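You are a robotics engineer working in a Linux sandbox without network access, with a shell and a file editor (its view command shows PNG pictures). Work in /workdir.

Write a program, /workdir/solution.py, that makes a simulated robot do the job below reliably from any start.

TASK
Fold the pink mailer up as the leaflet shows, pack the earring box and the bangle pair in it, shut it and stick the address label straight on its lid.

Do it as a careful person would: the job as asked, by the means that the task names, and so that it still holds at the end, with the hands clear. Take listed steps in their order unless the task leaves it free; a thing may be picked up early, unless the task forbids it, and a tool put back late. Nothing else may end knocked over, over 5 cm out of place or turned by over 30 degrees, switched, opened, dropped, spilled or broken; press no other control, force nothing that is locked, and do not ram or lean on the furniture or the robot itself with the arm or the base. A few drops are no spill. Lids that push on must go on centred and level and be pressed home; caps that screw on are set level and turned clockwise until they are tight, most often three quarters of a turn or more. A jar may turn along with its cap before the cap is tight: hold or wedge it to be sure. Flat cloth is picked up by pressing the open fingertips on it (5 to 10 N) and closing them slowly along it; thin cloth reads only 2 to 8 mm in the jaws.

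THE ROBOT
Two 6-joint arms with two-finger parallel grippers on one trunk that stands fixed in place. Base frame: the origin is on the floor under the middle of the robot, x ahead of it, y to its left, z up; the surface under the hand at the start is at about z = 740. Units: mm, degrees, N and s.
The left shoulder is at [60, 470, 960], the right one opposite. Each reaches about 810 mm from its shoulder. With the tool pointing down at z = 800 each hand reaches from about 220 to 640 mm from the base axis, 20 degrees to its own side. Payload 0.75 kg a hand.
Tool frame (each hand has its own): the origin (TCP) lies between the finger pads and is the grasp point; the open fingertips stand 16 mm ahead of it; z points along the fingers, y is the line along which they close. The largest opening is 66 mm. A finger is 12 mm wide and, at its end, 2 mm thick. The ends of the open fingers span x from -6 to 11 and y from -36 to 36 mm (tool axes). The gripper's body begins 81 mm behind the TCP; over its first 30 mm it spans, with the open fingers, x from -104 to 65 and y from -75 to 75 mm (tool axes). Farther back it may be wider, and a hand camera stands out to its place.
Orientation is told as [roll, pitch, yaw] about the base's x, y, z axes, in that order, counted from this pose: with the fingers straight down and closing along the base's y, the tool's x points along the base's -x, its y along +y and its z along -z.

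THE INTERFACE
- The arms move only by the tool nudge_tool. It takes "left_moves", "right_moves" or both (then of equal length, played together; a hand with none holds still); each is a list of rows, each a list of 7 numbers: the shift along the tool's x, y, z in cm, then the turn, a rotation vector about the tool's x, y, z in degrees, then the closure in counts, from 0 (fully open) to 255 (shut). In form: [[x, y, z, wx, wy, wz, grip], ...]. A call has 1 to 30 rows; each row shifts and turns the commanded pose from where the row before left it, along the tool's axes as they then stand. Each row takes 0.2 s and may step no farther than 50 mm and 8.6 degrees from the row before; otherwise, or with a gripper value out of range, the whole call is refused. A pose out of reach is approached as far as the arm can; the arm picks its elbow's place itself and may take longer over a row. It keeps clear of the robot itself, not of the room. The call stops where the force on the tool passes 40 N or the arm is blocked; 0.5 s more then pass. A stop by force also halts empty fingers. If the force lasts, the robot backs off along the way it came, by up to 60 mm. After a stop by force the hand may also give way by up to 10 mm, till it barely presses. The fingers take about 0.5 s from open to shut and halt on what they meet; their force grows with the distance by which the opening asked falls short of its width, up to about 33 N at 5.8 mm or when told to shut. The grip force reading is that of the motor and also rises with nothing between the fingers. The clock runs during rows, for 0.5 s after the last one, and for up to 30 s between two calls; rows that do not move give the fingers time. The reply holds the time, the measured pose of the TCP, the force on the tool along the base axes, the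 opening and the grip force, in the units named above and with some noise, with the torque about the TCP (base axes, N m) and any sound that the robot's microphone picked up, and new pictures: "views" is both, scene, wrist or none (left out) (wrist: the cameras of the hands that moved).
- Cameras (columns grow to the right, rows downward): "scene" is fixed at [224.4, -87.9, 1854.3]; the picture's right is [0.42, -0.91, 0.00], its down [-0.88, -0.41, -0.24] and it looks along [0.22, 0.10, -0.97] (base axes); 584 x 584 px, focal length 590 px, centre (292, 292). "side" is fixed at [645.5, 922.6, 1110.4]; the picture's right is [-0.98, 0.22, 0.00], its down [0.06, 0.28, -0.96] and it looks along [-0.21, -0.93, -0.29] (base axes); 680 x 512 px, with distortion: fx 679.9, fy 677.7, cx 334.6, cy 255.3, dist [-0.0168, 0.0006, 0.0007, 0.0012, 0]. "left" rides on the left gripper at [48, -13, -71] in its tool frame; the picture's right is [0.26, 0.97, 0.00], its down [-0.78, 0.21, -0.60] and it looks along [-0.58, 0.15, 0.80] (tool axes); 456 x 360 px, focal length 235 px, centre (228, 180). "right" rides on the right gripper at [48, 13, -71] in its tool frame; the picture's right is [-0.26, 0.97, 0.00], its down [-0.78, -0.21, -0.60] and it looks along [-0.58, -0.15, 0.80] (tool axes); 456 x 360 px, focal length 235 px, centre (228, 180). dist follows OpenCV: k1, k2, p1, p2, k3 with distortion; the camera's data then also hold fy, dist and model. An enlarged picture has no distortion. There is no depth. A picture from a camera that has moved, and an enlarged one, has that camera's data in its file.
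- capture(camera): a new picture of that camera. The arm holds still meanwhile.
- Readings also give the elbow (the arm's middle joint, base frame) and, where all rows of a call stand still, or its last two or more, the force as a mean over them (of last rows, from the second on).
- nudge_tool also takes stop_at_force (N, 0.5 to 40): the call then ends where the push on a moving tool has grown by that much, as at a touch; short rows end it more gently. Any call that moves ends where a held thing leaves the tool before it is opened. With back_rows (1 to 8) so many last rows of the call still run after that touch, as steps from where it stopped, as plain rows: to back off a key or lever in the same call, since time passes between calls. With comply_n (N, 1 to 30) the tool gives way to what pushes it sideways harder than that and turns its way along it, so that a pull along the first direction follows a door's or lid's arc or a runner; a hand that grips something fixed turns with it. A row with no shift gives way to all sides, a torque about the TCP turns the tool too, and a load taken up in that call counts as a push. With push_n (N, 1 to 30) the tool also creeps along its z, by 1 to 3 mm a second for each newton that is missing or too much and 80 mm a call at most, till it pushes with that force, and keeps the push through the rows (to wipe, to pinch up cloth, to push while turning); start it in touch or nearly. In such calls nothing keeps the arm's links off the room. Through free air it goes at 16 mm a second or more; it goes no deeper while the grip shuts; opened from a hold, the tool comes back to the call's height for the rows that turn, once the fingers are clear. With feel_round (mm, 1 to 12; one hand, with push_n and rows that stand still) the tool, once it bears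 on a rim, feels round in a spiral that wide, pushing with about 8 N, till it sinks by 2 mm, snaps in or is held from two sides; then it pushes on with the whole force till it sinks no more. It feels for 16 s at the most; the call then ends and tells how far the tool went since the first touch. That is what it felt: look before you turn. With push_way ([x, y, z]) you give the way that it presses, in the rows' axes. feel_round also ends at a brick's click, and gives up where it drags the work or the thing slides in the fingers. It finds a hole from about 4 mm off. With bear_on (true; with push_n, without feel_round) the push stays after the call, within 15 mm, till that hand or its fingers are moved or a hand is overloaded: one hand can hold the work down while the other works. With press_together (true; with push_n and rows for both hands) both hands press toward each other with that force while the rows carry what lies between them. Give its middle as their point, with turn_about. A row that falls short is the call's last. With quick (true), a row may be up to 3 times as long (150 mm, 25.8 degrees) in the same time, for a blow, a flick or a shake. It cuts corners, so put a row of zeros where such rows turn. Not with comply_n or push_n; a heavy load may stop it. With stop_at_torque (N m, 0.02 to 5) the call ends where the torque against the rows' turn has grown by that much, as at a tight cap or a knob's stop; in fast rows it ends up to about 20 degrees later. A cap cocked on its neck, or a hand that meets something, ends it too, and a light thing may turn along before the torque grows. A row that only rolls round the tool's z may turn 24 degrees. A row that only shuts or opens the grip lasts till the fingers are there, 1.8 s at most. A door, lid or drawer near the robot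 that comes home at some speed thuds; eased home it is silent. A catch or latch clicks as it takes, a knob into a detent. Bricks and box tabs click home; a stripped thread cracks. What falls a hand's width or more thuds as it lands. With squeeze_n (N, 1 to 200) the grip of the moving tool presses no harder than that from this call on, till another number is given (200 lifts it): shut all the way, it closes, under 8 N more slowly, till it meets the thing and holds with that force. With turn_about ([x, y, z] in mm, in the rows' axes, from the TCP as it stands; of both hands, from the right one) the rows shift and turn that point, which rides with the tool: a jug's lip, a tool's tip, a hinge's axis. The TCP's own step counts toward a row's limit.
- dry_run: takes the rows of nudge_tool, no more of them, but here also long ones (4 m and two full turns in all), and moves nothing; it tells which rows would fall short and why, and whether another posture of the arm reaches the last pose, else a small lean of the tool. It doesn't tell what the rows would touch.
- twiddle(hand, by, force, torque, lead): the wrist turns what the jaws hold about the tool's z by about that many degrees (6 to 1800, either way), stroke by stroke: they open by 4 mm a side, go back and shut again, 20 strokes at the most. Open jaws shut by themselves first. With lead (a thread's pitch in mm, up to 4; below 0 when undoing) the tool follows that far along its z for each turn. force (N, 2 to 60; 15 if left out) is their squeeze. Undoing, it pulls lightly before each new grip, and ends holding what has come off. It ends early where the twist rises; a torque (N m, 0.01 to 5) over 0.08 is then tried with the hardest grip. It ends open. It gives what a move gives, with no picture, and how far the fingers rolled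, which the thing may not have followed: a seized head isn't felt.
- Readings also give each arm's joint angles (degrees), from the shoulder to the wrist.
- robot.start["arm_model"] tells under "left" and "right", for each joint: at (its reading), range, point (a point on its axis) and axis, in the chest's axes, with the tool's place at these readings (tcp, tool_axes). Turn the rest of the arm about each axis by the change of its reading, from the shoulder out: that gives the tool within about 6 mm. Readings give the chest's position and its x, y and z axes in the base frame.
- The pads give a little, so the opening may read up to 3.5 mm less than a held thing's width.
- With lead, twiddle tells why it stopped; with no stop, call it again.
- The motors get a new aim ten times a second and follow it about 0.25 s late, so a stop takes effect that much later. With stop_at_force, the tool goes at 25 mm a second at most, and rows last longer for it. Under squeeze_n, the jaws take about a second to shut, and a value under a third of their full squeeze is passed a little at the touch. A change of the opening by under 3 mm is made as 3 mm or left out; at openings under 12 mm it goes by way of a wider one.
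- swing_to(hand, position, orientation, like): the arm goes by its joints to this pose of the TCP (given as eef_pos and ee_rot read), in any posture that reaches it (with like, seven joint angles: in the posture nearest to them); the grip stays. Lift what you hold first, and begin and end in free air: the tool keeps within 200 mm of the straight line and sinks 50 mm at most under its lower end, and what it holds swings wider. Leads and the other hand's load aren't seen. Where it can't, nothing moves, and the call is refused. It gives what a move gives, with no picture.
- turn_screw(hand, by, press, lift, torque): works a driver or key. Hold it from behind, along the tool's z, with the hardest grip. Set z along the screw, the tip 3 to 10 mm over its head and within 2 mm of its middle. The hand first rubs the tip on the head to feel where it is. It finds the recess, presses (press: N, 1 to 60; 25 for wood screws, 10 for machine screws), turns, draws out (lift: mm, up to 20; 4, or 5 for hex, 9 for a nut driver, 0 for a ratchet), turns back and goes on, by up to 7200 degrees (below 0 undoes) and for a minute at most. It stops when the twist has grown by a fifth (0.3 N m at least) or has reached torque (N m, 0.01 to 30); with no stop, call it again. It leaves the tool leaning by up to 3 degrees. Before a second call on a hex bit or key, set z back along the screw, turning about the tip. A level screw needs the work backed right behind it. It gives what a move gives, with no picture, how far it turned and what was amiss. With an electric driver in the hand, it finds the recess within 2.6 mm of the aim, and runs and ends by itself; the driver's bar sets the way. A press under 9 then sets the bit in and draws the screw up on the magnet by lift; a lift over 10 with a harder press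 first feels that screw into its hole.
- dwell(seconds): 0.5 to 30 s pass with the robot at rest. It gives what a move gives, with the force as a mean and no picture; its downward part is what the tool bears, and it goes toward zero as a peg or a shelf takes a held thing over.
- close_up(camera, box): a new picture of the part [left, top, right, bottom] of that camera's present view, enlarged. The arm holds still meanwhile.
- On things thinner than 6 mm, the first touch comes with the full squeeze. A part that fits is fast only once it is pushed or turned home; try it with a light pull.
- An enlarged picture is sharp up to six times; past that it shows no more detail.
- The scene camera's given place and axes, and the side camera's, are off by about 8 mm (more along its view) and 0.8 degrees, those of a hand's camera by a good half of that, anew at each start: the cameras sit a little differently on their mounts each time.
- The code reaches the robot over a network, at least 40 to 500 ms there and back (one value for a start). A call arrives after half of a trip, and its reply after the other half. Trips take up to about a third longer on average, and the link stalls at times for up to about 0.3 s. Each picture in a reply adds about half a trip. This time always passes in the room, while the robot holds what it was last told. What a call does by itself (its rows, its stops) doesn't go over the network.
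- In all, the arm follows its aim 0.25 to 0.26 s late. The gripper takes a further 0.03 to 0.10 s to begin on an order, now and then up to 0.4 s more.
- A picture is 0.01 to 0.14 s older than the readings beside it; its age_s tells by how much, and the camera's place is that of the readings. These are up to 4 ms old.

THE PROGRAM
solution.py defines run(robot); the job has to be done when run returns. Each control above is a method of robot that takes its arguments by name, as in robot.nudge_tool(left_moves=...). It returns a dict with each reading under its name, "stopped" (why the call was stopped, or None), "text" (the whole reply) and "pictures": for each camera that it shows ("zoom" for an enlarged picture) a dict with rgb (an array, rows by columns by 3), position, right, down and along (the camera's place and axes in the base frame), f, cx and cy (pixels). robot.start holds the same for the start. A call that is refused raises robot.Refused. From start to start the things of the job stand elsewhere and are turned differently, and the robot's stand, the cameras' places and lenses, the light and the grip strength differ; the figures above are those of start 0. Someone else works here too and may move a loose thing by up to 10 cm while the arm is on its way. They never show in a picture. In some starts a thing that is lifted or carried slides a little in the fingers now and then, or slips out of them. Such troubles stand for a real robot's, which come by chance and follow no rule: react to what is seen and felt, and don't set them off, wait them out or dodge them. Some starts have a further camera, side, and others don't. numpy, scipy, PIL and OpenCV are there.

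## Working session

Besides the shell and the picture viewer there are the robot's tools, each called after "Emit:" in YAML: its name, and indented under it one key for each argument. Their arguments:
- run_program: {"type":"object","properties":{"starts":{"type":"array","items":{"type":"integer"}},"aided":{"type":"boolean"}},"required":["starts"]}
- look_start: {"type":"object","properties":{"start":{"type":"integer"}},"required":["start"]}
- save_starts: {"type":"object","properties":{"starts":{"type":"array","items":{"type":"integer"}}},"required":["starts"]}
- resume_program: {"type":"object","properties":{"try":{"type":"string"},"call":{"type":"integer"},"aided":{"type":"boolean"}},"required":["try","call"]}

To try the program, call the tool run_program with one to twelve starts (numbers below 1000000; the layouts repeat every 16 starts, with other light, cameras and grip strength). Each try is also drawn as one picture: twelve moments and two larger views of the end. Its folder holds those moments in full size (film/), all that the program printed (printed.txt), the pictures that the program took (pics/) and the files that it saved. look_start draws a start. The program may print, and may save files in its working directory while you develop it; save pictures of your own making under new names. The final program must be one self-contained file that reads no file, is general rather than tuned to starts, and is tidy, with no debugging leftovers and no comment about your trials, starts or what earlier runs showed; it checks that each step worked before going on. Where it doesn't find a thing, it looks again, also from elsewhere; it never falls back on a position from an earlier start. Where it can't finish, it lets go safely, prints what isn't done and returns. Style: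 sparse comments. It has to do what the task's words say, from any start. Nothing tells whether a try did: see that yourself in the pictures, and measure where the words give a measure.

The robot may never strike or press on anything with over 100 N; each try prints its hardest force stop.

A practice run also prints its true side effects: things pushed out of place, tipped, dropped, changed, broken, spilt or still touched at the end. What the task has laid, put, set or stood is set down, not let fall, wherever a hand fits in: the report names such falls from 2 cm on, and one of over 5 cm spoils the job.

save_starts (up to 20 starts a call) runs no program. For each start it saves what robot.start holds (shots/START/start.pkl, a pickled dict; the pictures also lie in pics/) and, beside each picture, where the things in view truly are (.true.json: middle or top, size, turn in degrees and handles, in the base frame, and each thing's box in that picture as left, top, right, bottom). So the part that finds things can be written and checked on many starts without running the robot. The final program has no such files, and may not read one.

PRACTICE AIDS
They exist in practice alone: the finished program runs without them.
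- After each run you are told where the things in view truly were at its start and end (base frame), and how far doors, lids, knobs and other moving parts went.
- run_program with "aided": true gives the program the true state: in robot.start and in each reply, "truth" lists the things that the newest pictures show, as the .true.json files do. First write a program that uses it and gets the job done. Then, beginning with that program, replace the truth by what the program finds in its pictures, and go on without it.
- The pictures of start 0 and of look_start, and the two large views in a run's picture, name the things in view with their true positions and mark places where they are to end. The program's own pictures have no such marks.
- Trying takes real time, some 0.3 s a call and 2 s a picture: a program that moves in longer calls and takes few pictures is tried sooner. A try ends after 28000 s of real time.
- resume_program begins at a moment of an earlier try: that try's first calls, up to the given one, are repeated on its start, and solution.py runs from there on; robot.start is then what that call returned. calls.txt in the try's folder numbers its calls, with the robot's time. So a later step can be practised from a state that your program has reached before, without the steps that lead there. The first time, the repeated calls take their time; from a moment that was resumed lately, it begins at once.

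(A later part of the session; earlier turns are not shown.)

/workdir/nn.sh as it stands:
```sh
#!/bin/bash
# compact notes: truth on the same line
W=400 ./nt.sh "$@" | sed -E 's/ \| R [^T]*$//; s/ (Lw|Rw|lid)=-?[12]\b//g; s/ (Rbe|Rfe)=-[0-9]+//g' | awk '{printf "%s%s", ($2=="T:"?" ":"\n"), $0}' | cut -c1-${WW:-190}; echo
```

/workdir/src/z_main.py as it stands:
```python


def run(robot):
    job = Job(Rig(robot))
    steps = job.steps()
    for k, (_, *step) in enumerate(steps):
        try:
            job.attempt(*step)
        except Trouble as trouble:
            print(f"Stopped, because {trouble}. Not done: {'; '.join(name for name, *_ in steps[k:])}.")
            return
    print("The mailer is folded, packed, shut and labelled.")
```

Emit:
run_program:
  starts: [2,15,4,7,11,13]
  aided: true

```text
start 2: the program ran to its end; ended at 89 s after 71 calls; force stops 0; side effects: none; picture: runs/062_start2/film.png
truly, at the start (base frame, mm): pink mailer middle [357.0, 43.0, 741.0], turned -62.0 degrees; earring box middle [422.0, 333.0, 760.0], turned 138.0 degrees; pink mailer inside top [361.0, 45.0, 743.0], turned -62.0 degrees; bangle pair middle [500.0, 403.0, 761.0], turned 132.0 degrees; address label middle [389.0, -361.0, 815.0], turned -53.0 degrees; order board middle [463.0, 369.0, 745.0], turned 132.0 degrees; pink mailer left lid wing middle [458.0, 204.0, 741.0], turned to 0.0 degrees (shut 90.0, open 0.0); pink mailer front wall middle [285.0, 4.0, 741.0], turned to 0.0 degrees (shut 90.0, open 0.0); pink mailer right front ear middle [334.0, -86.0, 741.0], turned to -0.0 degrees (shut 90.0, open 0.0); pink mailer left back ear middle [381.0, 172.0, 741.0], turned to 0.0 degrees (shut 90.0, open 0.0); pink mailer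 right outer wall middle [412.0, -58.0, 741.0], turned to -0.0 degrees (shut 90.0, open 0.0); pink mailer left front ear middle [237.0, 95.0, 741.0], turned to -0.0 degrees (shut 90.0, open 0.0); pink mailer right wall top middle [428.0, -89.0, 741.0], turned to -0.0 degrees (shut 90.0, open 0.0); pink mailer left inner wall middle [271.0, 205.0, 741.0], turned to -0.0 degrees (shut 90.0, open 0.0); pink mailer tuck flap middle [571.0, 157.0, 741.0], turned to -0.0 degrees (shut 90.0, open 0.0); pink mailer left wall top middle [287.0, 175.0, 741.0], turned to -0.0 degrees (shut 90.0, open 0.0)
truly, at the end (base frame, mm): pink mailer middle [357.0, 43.0, 741.0], turned -62.0 degrees; earring box middle [422.0, 333.0, 760.0], turned 138.0 degrees; pink mailer inside top [361.0, 45.0, 743.0], turned -62.0 degrees; bangle pair middle [500.0, 403.0, 761.0], turned 132.0 degrees; address label middle [389.0, -361.0, 815.0], turned -53.0 degrees; label feeder middle [427.0, -332.0, 777.0], turned -53.0 degrees; order board middle [463.0, 369.0, 745.0], turned 132.0 degrees; pink mailer left inner wall middle [271.0, 205.0, 741.0], turned to -0.0 degrees (shut 90.0, open 0.0); pink mailer left wall top middle [287.0, 175.0, 741.0], turned to -0.0 degrees (shut 90.0, open 0.0); pink mailer left back ear middle [381.0, 172.0, 741.0], turned to 0.0 degrees (shut 90.0, open 0.0); pink mailer left outer wall middle [303.0, 145.0, 741.0], turned to -0.0 degrees (shut 90.0, open 0.0); pink mailer right front ear middle [334.0, -86.0, 741.0], turned to -0.0 degrees (shut 90.0, open 0.0); pink mailer left lid wing middle [458.0, 204.0, 741.0], turned to 0.0 degrees (shut 90.0, open 0.0); pink mailer right inner wall middle [444.0, -119.0, 741.0], turned to -0.0 degrees (shut 90.0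, open 0.0); pink mailer right wall top middle [428.0, -89.0, 741.0], turned to -0.0 degrees (shut 90.0, open 0.0); pink mailer left front ear middle [237.0, 95.0, 741.0], turned to -0.0 degrees (shut 90.0, open 0.0)
truly, parts that move: pink mailer left lid wing turns from 90 (shut) to 0 (open) degrees: 0 at the start, 0 to 0 on the way, 0 at the end; pink mailer front wall turns from 90 (shut) to 0 (open) degrees: 0 at the start, 0 to 0 on the way, 0 at the end; pink mailer right front ear turns from 90 (shut) to 0 (open) degrees: -0 at the start, -0 to -0 on the way, -0 at the end; pink mailer left back ear turns from 90 (shut) to 0 (open) degrees: 0 at the start, 0 to 0 on the way, 0 at the end; pink mailer right outer wall turns from 90 (shut) to 0 (open) degrees: -0 at the start, -0 to -0 on the way, -0 at the end; pink mailer left front ear turns from 90 (shut) to 0 (open) degrees: -0 at the start, -0 to -0 on the way, -0 at the end; pink mailer right wall top turns from 90 (shut) to 0 (open) degrees: -0 at the start, -0 to -0 on the way, -0 at the end; pink mailer left inner wall turns from 90 (shut) to 0 (open) degrees: -0 at the start, -0 to -0 on the way, -0 at the end
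ne 170, in entry
    present, other = track(self.q_goal[4]), track(-self.q_goal[4])
                     ~~~~~^^^^^^^^^^^^^^^^
  File "solution.py", line 167, in track
    q = np.unwrap([self.solve(pose.p - pose.R @ TIP, pose.R, branch) - self.offset for pose in poses], period=360, axis=0)
                   ~~~~~~~~~~^^^^^^^^^^^^^^^^^^^^^^^^^^^^^^^^^^^^^^^
  File "solution.py", line 138, in solve
    arm = self.wrist_to(p - self.HAND * R[:, 2])
  File "solution.py", line 130, in wrist_to
    raise Trouble(f"out of the {self.name} arm's reach")
<run_path>.Trouble: out of the right arm's reach

start 15: the program ran to its end; ended at 87 s after 68 calls; force stops 0; side effects: none; picture: runs/062_start15/film.png
truly, at the start (base frame, mm): pink mailer middle [382.0, -136.0, 741.0], turned -109.0 degrees; earring box middle [479.0, 177.0, 760.0], turned -115.0 degrees; pink mailer inside top [386.0, -137.0, 743.0], turned -109.0 degrees; bangle pair middle [388.0, 230.0, 761.0], turned -121.0 degrees; address label middle [429.0, -462.0, 815.0], turned -115.0 degrees; pink mailer right back ear middle [427.0, -259.0, 741.0], turned to 0.0 degrees (shut 90.0, open 0.0); pink mailer right outer wall middle [345.0, -245.0, 741.0], turned to -0.0 degrees (shut 90.0, open 0.0); pink mailer right lid wing middle [507.0, -278.0, 741.0], turned to 0.0 degrees (shut 90.0, open 0.0); pink mailer right wall top middle [334.0, -278.0, 741.0], turned to -0.0 degrees (shut 90.0, open 0.0); pink mailer back wall middle [461.0, -162.0, 741.0], turned to -0.0 degrees (shut 90.0, open 0.0); pink mailer right inner wall middle [323.0, -310.0, 741.0], turned to -0.0 degrees (shut 90.0, open 0.0); pink mailer lid middle [538.0, -188.0, 741.0], turned to -0.0 degrees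 (shut 90.0, open 0.0); pink mailer left front ear middle [338.0, -12.0, 741.0], turned to -0.0 degrees (shut 90.0, open 0.0); pink mailer right front ear middle [272.0, -207.0, 741.0], turned to -0.0 degrees (shut 90.0, open 0.0); pink mailer left inner wall middle [441.0, 39.0, 741.0], turned to -0.0 degrees (shut 90.0, open 0.0); order board middle [431.0, 205.0, 745.0], turned -121.0 degrees
truly, at the end (base frame, mm): pink mailer middle [382.0, -136.0, 741.0], turned -109.0 degrees; earring box middle [479.0, 177.0, 760.0], turned -115.0 degrees; pink mailer inside top [386.0, -137.0, 743.0], turned -109.0 degrees; bangle pair middle [388.0, 230.0, 761.0], turned -121.0 degrees; address label middle [429.0, -462.0, 815.0], turned -115.0 degrees; label feeder middle [473.0, -482.0, 777.0], turned -115.0 degrees; order board middle [431.0, 205.0, 745.0], turned -121.0 degrees; pink mailer right inner wall middle [323.0, -310.0, 741.0], turned to -0.0 degrees (shut 90.0, open 0.0); pink mailer right wall top middle [334.0, -278.0, 741.0], turned to -0.0 degrees (shut 90.0, open 0.0); pink mailer right outer wall middle [345.0, -245.0, 741.0], turned to -0.0 degrees (shut 90.0, open 0.0); pink mailer right back ear middle [427.0, -259.0, 741.0], turned to 0.0 degrees (shut 90.0, open 0.0); pink mailer right front ear middle [272.0, -207.0, 741.0], turned to -0.0 degrees (shut 90.0, open 0.0); pink mailer left inner wall middle [441.0, 39.0, 741.0], turned to -0.0 degrees (shut 90.0, open 0.0); pink mailer left front ear middle [338.0, -12.0, 741.0], turned to -0.0 degrees (shut 90.0, open 0.0); pink mailer right lid wing middle [507.0, -278.0, 741.0], turned to 0.0 degrees (shut 90.0, open 0.0); pink mailer left wall top middle [430.0, 6.0, 741.0], turned to -0.0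 degrees (shut 90.0, open 0.0)
truly, parts that move: pink mailer right back ear turns from 90 (shut) to 0 (open) degrees: 0 at the start, 0 to 0 on the way, 0 at the end; pink mailer right outer wall turns from 90 (shut) to 0 (open) degrees: -0 at the start, -0 to -0 on the way, -0 at the end; pink mailer right lid wing turns from 90 (shut) to 0 (open) degrees: 0 at the start, 0 to 0 on the way, 0 at the end; pink mailer right wall top turns from 90 (shut) to 0 (open) degrees: -0 at the start, -0 to -0 on the way, -0 at the end; pink mailer back wall turns from 90 (shut) to 0 (open) degrees: -0 at the start, -0 to -0 on the way, -0 at the end; pink mailer right inner wall turns from 90 (shut) to 0 (open) degrees: -0 at the start, -0 to -0 on the way, -0 at the end; pink mailer lid turns from 90 (shut) to 0 (open) degrees: -0 at the start, -0 to -0 on the way, -0 at the end; pink mailer left front ear turns from 90 (shut) to 0 (open) degrees: -0 at the start, -0 to -0 on the way, -0 at the end
ine 170, in entry
    present, other = track(self.q_goal[4]), track(-self.q_goal[4])
                     ~~~~~^^^^^^^^^^^^^^^^
  File "solution.py", line 167, in track
    q = np.unwrap([self.solve(pose.p - pose.R @ TIP, pose.R, branch) - self.offset for pose in poses], period=360, axis=0)
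                   ~~~~~~~~~~^^^^^^^^^^^^^^^^^^^^^^^^^^^^^^^^^^^^^^^
  File "solution.py", line 138, in solve
    arm = self.wrist_to(p - self.HAND * R[:, 2])
  File "solution.py", line 130, in wrist_to
    raise Trouble(f"out of the {self.name} arm's reach")
<run_path>.Trouble: out of the left arm's reach

start 4: the program ran to its end; ended at 969 s after 440 calls; force stops 0; side effects: none; picture: runs/062_start4/film.png
truly, at the start (base frame, mm): pink mailer middle [250.0, -43.0, 741.0], turned -66.0 degrees; earring box middle [342.0, 339.0, 760.0], turned 7.0 degrees; pink mailer inside top [254.0, -41.0, 743.0], turned -66.0 degrees; bangle pair middle [344.0, 234.0, 761.0], turned 1.0 degrees; address label middle [310.0, -379.0, 815.0], turned -73.0 degrees; pink mailer right back ear middle [367.0, -103.0, 741.0], turned to 0.0 degrees (shut 90.0, open 0.0); pink mailer right outer wall middle [297.0, -148.0, 741.0], turned to -0.0 degrees (shut 90.0, open 0.0); pink mailer right wall top middle [312.0, -180.0, 741.0], turned to -0.0 degrees (shut 90.0, open 0.0); pink mailer right inner wall middle [326.0, -211.0, 741.0], turned to -0.0 degrees (shut 90.0, open 0.0); pink mailer back wall middle [326.0, -9.0, 741.0], turned to -0.0 degrees (shut 90.0, open 0.0); pink mailer right lid wing middle [439.0, -62.0, 741.0], turned to 0.0 degrees (shut 90.0, open 0.0); pink mailer right front ear middle [218.0, -170.0, 741.0], turned to -0.0 degrees (shut 90.0, open 0.0); pink mailer lid middle [400.0, 24.0, 741.0], turned to -0.0 degrees (shut 90.0, open 0.0); pink mailer front wall middle [175.0, -77.0, 741.0], turned to 0.0 degrees (shut 90.0, open 0.0); pink mailer left back ear middle [283.0, 84.0, 741.0], turned to 0.0 degrees (shut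 90.0, open 0.0); pink mailer left outer wall middle [203.0, 62.0, 741.0], turned to -0.0 degrees (shut 90.0, open 0.0)
truly, at the end (base frame, mm): pink mailer middle [402.0, 4.0, 741.0], turned -109.0 degrees; earring box middle [400.0, -31.0, 752.0], turned -105.0 degrees; pink mailer inside top [406.0, 3.0, 743.0], turned -109.0 degrees; bangle pair middle [419.0, 36.0, 753.0], turned -31.0 degrees; address label middle [397.0, 46.0, 766.0], turned -109.0 degrees; order board middle [348.0, 285.0, 745.0], turned 1.0 degrees; pink mailer left wall top middle [428.0, 80.0, 805.0], turned to 84.8 degrees (shut 90.0, open 0.0); pink mailer left outer wall middle [429.0, 83.0, 773.0], turned to 89.6 degrees (shut 90.0, open 0.0); pink mailer left lid wing middle [452.0, 62.0, 854.0], turned to 93.5 degrees (shut 90.0, open 0.0); pink mailer left inner wall middle [427.0, 76.0, 774.0], turned to 94.5 degrees (shut 90.0, open 0.0); pink mailer tuck flap middle [428.0, -5.0, 919.0], turned to 55.9 degrees (shut 90.0, open 0.0); pink mailer right lid wing middle [406.0, -73.0, 854.0], turned to 91.7 degrees (shut 90.0, open 0.0); pink mailer left back ear middle [456.0, 71.0, 772.0], turned to 89.4 degrees (shut 90.0, open 0.0); pink mailer front wall middle [353.0, 21.0, 773.0], turned to 89.3 degrees (shut 90.0, open 0.0); pink mailer lid middle [451.0, -12.0, 854.0], turned to 1.3 degrees (shut 90.0, open 0.0); label feeder middle [356.0, -365.0, 777.0], turned -73.0 degrees
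truly, parts that move: pink mailer right back ear turns from 90 (shut) to 0 (open) degrees: 0 at the start, -28.3 to 163.1 on the way, 89.6 at the end; pink mailer right outer wall turns from 90 (shut) to 0 (open) degrees: -0 at the start, -9.4 to 89.9 on the way, 89.6 at the end; pink mailer right wall top turns from 90 (shut) to 0 (open) degrees: -0 at the start, -6.5 to 98.4 on the way, 88.1 at the end; pink mailer right inner wall turns from 90 (shut) to 0 (open) degrees: -0 at the start, -9.4 to 108.9 on the way, 91.3 at the end; pink mailer back wall turns from 90 (shut) to 0 (open) degrees: -0 at the start, -0.1 to 146.3 on the way, 89.6 at the end; pink mailer right lid wing turns from 90 (shut) to 0 (open) degrees: 0 at the start, -2.8 to 169.8 on the way, 91.7 at the end; pink mailer right front ear turns from 90 (shut) to 0 (open) degrees: -0 at the start, -34.7 to 165.3 on the way, 89.8 at the end; pink mailer lid turns from 90 (shut) to 0 (open) degrees: -0 at the start, -1.8 to 9.1 on the way, 1.3 at the end
 in pressing
    return self.arm.pressing(pose, self.way(force))
           ~~~~~~~~~~~~~~~~~^^^^^^^^^^^^^^^^^^^^^^^
  File "solution.py", line 224, in pressing
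    q = self.joints(pose)
  File "solution.py", line 150, in joints
    q = self.solve(pose.p - pose.R @ TIP, pose.R, like[4]) - self.offset
        ~~~~~~~~~~^^^^^^^^^^^^^^^^^^^^^^^^^^^^^^^^^^^^^^^^
  File "solution.py", line 138, in solve
    arm = self.wrist_to(p - self.HAND * R[:, 2])
  File "solution.py", line 130, in wrist_to
    raise Trouble(f"out of the {self.name} arm's reach")
<run_path>.Trouble: out of the left arm's reach

start 7: the program ran to its end; ended at 1103 s after 457 calls; force stops 0; side effects: none; picture: runs/062_start7/film.png
truly, at the start (base frame, mm): pink mailer middle [265.0, -50.0, 741.0], turned -118.0 degrees; earring box middle [413.0, 357.0, 760.0], turned -4.0 degrees; pink mailer inside top [269.0, -52.0, 743.0], turned -118.0 degrees; bangle pair middle [395.0, 253.0, 761.0], turned -10.0 degrees; address label middle [379.0, -374.0, 815.0], turned -70.0 degrees; pink mailer back wall middle [339.0, -90.0, 741.0], turned to -0.0 degrees (shut 90.0, open 0.0); pink mailer lid middle [410.0, -128.0, 741.0], turned to -0.0 degrees (shut 90.0, open 0.0); pink mailer right back ear middle [288.0, -179.0, 741.0], turned to 0.0 degrees (shut 90.0, open 0.0); pink mailer left back ear middle [386.0, 1.0, 741.0], turned to 0.0 degrees (shut 90.0, open 0.0); pink mailer right lid wing middle [365.0, -212.0, 741.0], turned to 0.0 degrees (shut 90.0, open 0.0); pink mailer left lid wing middle [455.0, -45.0, 741.0], turned to 0.0 degrees (shut 90.0, open 0.0); pink mailer right outer wall middle [211.0, -151.0, 741.0], turned to -0.0 degrees (shut 90.0, open 0.0); pink mailer left outer wall middle [320.0, 51.0, 741.0], turned to -0.0 degrees (shut 90.0, open 0.0); pink mailer tuck flap middle [478.0, -165.0, 741.0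], turned to -0.0 degrees (shut 90.0, open 0.0); pink mailer front wall middle [193.0, -11.0, 741.0], turned to 0.0 degrees (shut 90.0, open 0.0); pink mailer right wall top middle [194.0, -182.0, 741.0], turned to -0.0 degrees (shut 90.0, open 0.0)
truly, at the end (base frame, mm): pink mailer middle [355.0, 81.0, 741.0], turned -90.0 degrees; earring box middle [361.0, 43.0, 752.0], turned 3.0 degrees; pink mailer inside top [359.0, 81.0, 743.0], turned -90.0 degrees; bangle pair middle [360.0, 114.0, 753.0], turned 5.0 degrees; address label middle [356.0, 55.0, 804.0], turned -90.0 degrees; order board middle [405.0, 301.0, 745.0], turned -10.0 degrees; pink mailer left wall top middle [354.0, 161.0, 805.0], turned to 82.3 degrees (shut 90.0, open 0.0); pink mailer left outer wall middle [354.0, 164.0, 773.0], turned to 89.6 degrees (shut 90.0, open 0.0); pink mailer left front ear middle [325.0, 160.0, 772.0], turned to 89.5 degrees (shut 90.0, open 0.0); pink mailer left inner wall middle [354.0, 157.0, 775.0], turned to 97.0 degrees (shut 90.0, open 0.0); pink mailer left lid wing middle [356.0, 151.0, 779.0], turned to 93.5 degrees (shut 90.0, open 0.0); pink mailer left back ear middle [383.0, 161.0, 771.0], turned to 89.5 degrees (shut 90.0, open 0.0); pink mailer right wall top middle [355.0, 0.0, 805.0], turned to 81.9 degrees (shut 90.0, open 0.0); pink mailer lid middle [355.0, 81.0, 802.0], turned to 91.5 degrees (shut 90.0, open 0.0); pink mailer front wall middle [303.0, 80.0, 773.0], turned to 89.3 degrees (shut 90.0, open 0.0); pink mailer tuck flap middle [306.0, 80.0, 772.0], turned to 88.1 degrees (shut 90.0, open 0.0)
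truly, parts that move: pink mailer back wall turns from 90 (shut) to 0 (open) degrees: -0 at the start, -0 to 146.7 on the way, 91.1 at the end; pink mailer lid turns from 90 (shut) to 0 (open) degrees: -0 at the start, -0.7 to 91.5 on the way, 91.5 at the end; pink mailer right back ear turns from 90 (shut) to 0 (open) degrees: 0 at the start, -24.5 to 164.8 on the way, 90 at the end; pink mailer left back ear turns from 90 (shut) to 0 (open) degrees: 0 at the start, -40.6 to 167.4 on the way, 89.5 at the end; pink mailer right lid wing turns from 90 (shut) to 0 (open) degrees: 0 at the start, -1.3 to 172 on the way, 94.2 at the end; pink mailer left lid wing turns from 90 (shut) to 0 (open) degrees: 0 at the start, -10.1 to 172 on the way, 93.5 at the end; pink mailer right outer wall turns from 90 (shut) to 0 (open) degrees: -0 at the start, -11.4 to 90.5 on the way, 89.6 at the end; pink mailer left outer wall turns from 90 (shut) to 0 (open) degrees: -0 at the start, -0.1 to 90.4 on the way, 89.6 at the end

start 11: the program ran to its end; ended at 1249 s after 493 calls; force stops 3, the hardest at 44 N; side effects: none; picture: runs/062_start11/film.png
truly, at the start (base frame, mm): pink mailer middle [358.0, 52.0, 741.0], turned -80.0 degrees; earring box middle [325.0, 413.0, 760.0], turned 73.0 degrees; pink mailer inside top [362.0, 52.0, 743.0], turned -80.0 degrees; bangle pair middle [422.0, 371.0, 761.0], turned 67.0 degrees; address label middle [362.0, -293.0, 815.0], turned -72.0 degrees; pink mailer right front ear middle [296.0, -64.0, 741.0], turned to -0.0 degrees (shut 90.0, open 0.0); pink mailer front wall middle [276.0, 37.0, 741.0], turned to 0.0 degrees (shut 90.0, open 0.0); pink mailer right outer wall middle [378.0, -62.0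, 741.0], turned to -0.0 degrees (shut 90.0, open 0.0); pink mailer right wall top middle [385.0, -96.0, 741.0], turned to -0.0 degrees (shut 90.0, open 0.0); pink mailer right inner wall middle [391.0, -129.0, 741.0], turned to -0.0 degrees (shut 90.0, open 0.0); pink mailer left front ear middle [259.0, 138.0, 741.0], turned to -0.0 degrees (shut 90.0, open 0.0); pink mailer right back ear middle [456.0, -35.0, 741.0], turned to 0.0 degrees (shut 90.0, open 0.0); pink mailer back wall middle [440.0, 66.0, 741.0], turned to -0.0 degrees (shut 90.0, open 0.0); pink mailer left outer wall middle [337.0, 165.0, 741.0], turned to -0.0 degrees (shut 90.0, open 0.0); pink mailer left wall top middle [331.0, 199.0, 741.0], turned to -0.0 degrees (shut 90.0, open 0.0); pink mailer left back ear middle [420.0, 167.0, 741.0], turned to 0.0 degrees (shut 90.0, open 0.0)
truly, at the end (base frame, mm): pink mailer middle [366.0, 75.0, 742.0], turned -92.0 degrees; earring box middle [370.0, 33.0, 753.0], turned 1.0 degrees; pink mailer inside top [370.0, 75.0, 743.0], turned -92.0 degrees; bangle pair middle [370.0, 105.0, 754.0], turned 33.0 degrees; address label middle [362.0, -293.0, 815.0], turned -72.0 degrees; label feeder middle [407.0, -279.0, 777.0], turned -72.0 degrees; order board middle [375.0, 391.0, 745.0], turned 67.0 degrees; pink mailer right lid wing middle [365.0, -17.0, 817.0], turned to -33.1 degrees (shut 90.0, open 0.0); pink mailer right wall top middle [364.0, -5.0, 804.0], turned to 94.9 degrees (shut 90.0, open 0.0); pink mailer right outer wall middle [364.0, -9.0, 773.0], turned to 89.6 degrees (shut 90.0, open 0.0); pink mailer right front ear middle [334.0, -4.0, 772.0], turned to 89.4 degrees (shut 90.0, open 0.0); pink mailer right inner wall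 middle [364.0, -2.0, 773.0], turned to 84.4 degrees (shut 90.0, open 0.0); pink mailer right back ear middle [393.0, -6.0, 772.0], turned to 89.4 degrees (shut 90.0, open 0.0); pink mailer lid middle [368.0, 75.0, 804.0], turned to 90.6 degrees (shut 90.0, open 0.0); pink mailer tuck flap middle [318.0, 76.0, 776.0], turned to 88.9 degrees (shut 90.0, open 0.0); pink mailer front wall middle [314.0, 76.0, 773.0], turned to 89.3 degrees (shut 90.0, open 0.0)
truly, parts that move: pink mailer right front ear turns from 90 (shut) to 0 (open) degrees: -0 at the start, -37 to 164.2 on the way, 89.4 at the end; pink mailer front wall turns from 90 (shut) to 0 (open) degrees: 0 at the start, 0 to 148.4 on the way, 89.3 at the end; pink mailer right outer wall turns from 90 (shut) to 0 (open) degrees: -0 at the start, -13.5 to 90.6 on the way, 89.6 at the end; pink mailer right wall top turns from 90 (shut) to 0 (open) degrees: -0 at the start, -9.2 to 99 on the way, 94.9 at the end; pink mailer right inner wall turns from 90 (shut) to 0 (open) degrees: -0 at the start, -7.5 to 108.6 on the way, 84.4 at the end; pink mailer left front ear turns from 90 (shut) to 0 (open) degrees: -0 at the start, -44.6 to 164.3 on the way, 89.5 at the end; pink mailer right back ear turns from 90 (shut) to 0 (open) degrees: 0 at the start, -30.1 to 171.4 on the way, 89.4 at the end; pink mailer back wall turns from 90 (shut) to 0 (open) degrees: -0 at the start, -0.1 to 146.7 on the way, 89.7 at the end
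.py", line 340, in move
    self.play({arm: track[1:] + track[-1:] * rest for arm, track in tracks.items()}, **options)
    ~~~~~~~~~^^^^^^^^^^^^^^^^^^^^^^^^^^^^^^^^^^^^^^^^^^^^^^^^^^^^^^^^^^^^^^^^^^^^^^^^^^^^^^^^^^
  File "solution.py", line 1945, in _checked
    return _play(self, tracks, **k)
  File "solution.py", line 320, in play
    raise Trouble(f"the arm was stopped: {reply['stopped']}")
<run_path>.Trouble: the arm was stopped: stopped in row 7 (left hand): the force on the tool passed its limit at 40 N (the readings are from after the stop); the commanded pose is now the measured one

start 13: the program ran to its end; ended at 1086 s after 462 calls; force stops 0; side effects: none; picture: runs/062_start13/film.png
truly, at the start (base frame, mm): pink mailer middle [260.0, -5.0, 741.0], turned -116.0 degrees; earring box middle [439.0, 345.0, 760.0], turned -127.0 degrees; pink mailer inside top [264.0, -7.0, 743.0], turned -116.0 degrees; bangle pair middle [363.0, 417.0, 761.0], turned -133.0 degrees; address label middle [345.0, -315.0, 815.0], turned -96.0 degrees; pink mailer back wall middle [334.0, -42.0, 741.0], turned to -0.0 degrees (shut 90.0, open 0.0); pink mailer lid middle [407.0, -78.0, 741.0], turned to -0.0 degrees (shut 90.0, open 0.0); pink mailer right back ear middle [287.0, -133.0, 741.0], turned to 0.0 degrees (shut 90.0, open 0.0); pink mailer right lid wing middle [365.0, -163.0, 741.0], turned to 0.0 degrees (shut 90.0, open 0.0); pink mailer left back ear middle [379.0, 50.0, 741.0], turned to 0.0 degrees (shut 90.0, open 0.0); pink mailer left lid wing middle [449.0, 7.0, 741.0], turned to 0.0 degrees (shut 90.0, open 0.0); pink mailer right outer wall middle [209.0, -108.0, 741.0], turned to -0.0 degrees (shut 90.0, open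 0.0); pink mailer tuck flap middle [477.0, -113.0, 741.0], turned to -0.0 degrees (shut 90.0, open 0.0); pink mailer right wall top middle [193.0, -139.0, 741.0], turned to -0.0 degrees (shut 90.0, open 0.0); order board middle [399.0, 383.0, 745.0], turned -133.0 degrees; pink mailer left inner wall middle [342.0, 159.0, 741.0], turned to -0.0 degrees (shut 90.0, open 0.0)
truly, at the end (base frame, mm): pink mailer middle [361.0, 105.0, 741.0], turned -89.0 degrees; earring box middle [371.0, 68.0, 752.0], turned -172.0 degrees; pink mailer inside top [365.0, 105.0, 743.0], turned -89.0 degrees; bangle pair middle [367.0, 137.0, 753.0], turned -152.0 degrees; address label middle [361.0, 83.0, 804.0], turned -88.0 degrees; order board middle [399.0, 382.0, 745.0], turned -133.0 degrees; pink mailer left wall top middle [360.0, 186.0, 805.0], turned to 82.6 degrees (shut 90.0, open 0.0); pink mailer left outer wall middle [360.0, 189.0, 773.0], turned to 89.6 degrees (shut 90.0, open 0.0); pink mailer left front ear middle [330.0, 185.0, 772.0], turned to 89.5 degrees (shut 90.0, open 0.0); pink mailer left inner wall middle [360.0, 182.0, 775.0], turned to 96.7 degrees (shut 90.0, open 0.0); pink mailer left back ear middle [388.0, 186.0, 771.0], turned to 89.5 degrees (shut 90.0, open 0.0); pink mailer left lid wing middle [361.0, 176.0, 779.0], turned to 93.4 degrees (shut 90.0, open 0.0); pink mailer right wall top middle [362.0, 25.0, 805.0], turned to 84.9 degrees (shut 90.0, open 0.0); pink mailer lid middle [361.0, 105.0, 802.0], turned to 91.5 degrees (shut 90.0, open 0.0); pink mailer front wall middle [309.0, 105.0, 773.0], turned to 89.3 degrees (shut 90.0, open 0.0); pink mailer tuck flap middle [312.0, 105.0, 772.0], turned to 88.1 degrees (shut 90.0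, open 0.0)
truly, parts that move: pink mailer back wall turns from 90 (shut) to 0 (open) degrees: -0 at the start, -0 to 146.3 on the way, 91.1 at the end; pink mailer lid turns from 90 (shut) to 0 (open) degrees: -0 at the start, -1.6 to 91.5 on the way, 91.5 at the end; pink mailer right back ear turns from 90 (shut) to 0 (open) degrees: 0 at the start, -27.7 to 162.2 on the way, 89.8 at the end; pink mailer right lid wing turns from 90 (shut) to 0 (open) degrees: 0 at the start, -1.3 to 168.8 on the way, 93.1 at the end; pink mailer left back ear turns from 90 (shut) to 0 (open) degrees: 0 at the start, -39.2 to 165.2 on the way, 89.5 at the end; pink mailer left lid wing turns from 90 (shut) to 0 (open) degrees: 0 at the start, -10.6 to 170.5 on the way, 93.4 at the end; pink mailer right outer wall turns from 90 (shut) to 0 (open) degrees: -0 at the start, -7.9 to 90.5 on the way, 89.6 at the end; pink mailer tuck flap turns from 90 (shut) to 0 (open) degrees: -0 at the start, -0 to 125.3 on the way, 88.1 at the end
```

```bash
cd /workdir && wc -l src/*.py && ls runs | tail -12 && cat q.sh && cat build.py
```

```text
  378 src/a_core.py
  356 src/b_mailer.py
   85 src/c_things.py
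  409 src/d_hand.py
  499 src/e_job.py
   12 src/z_main.py
 1739 total
059_start60
060_start15
060_start2
060_start60
060_start9
061_start2
062_start11
062_start13
062_start15
062_start2
062_start4
062_start7
#!/bin/bash
# terse notes of a run
./nn.sh "$@" | grep -v -E '^[0-9]+ (pried|released|ear over|drawn|ironed|low|raised|slid|back|free|deep|top over|side pinched|wing |tuck |let go|pressed|off|end|pinched)|^ (return|self\.|q = |arm = |present|reply|r = |raise|move|experiment|note)|^$' | sed -E 's/ LABEL \[[^]]*\] / LABEL /; s/ z \[[0-9., ]*\] size.*//; s/ (Li|Ri|Lt|Rt)=(8[0-5]|9[4-9])//g; s/ B=(89|90|91)//g; s/\| \[.*$//; s/; the commanded pose.*//; s/ T: *$//' | cut -c1-${WW:-170}
"""build.py EXPERIMENT.py [RUN_DIR STATE] | build.py final"""
import sys,glob,base64,zlib
src=''.join(open(f).read() for f in sorted(glob.glob('src/[a-y]_*.py')))
if sys.argv[1]=='final':
    out=src+open('src/z_main.py').read()
else:
    st=''
    if len(sys.argv)>2:
        st=base64.b64encode(zlib.compress(open(f'runs/{sys.argv[2]}/state_{sys.argv[3]}.pkl','rb').read())).decode()
        print([l.strip() for l in open(f'runs/{sys.argv[2]}/states.txt') if l.split()[0]==sys.argv[3]])
    out=src+'\nCHECK=1\n'+open('dev.py').read()+f'\nSTATE="{st}"\n'+open(sys.argv[1]).read()
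compile(out,'solution.py','exec')
open('solution.py','w').write(out)
```

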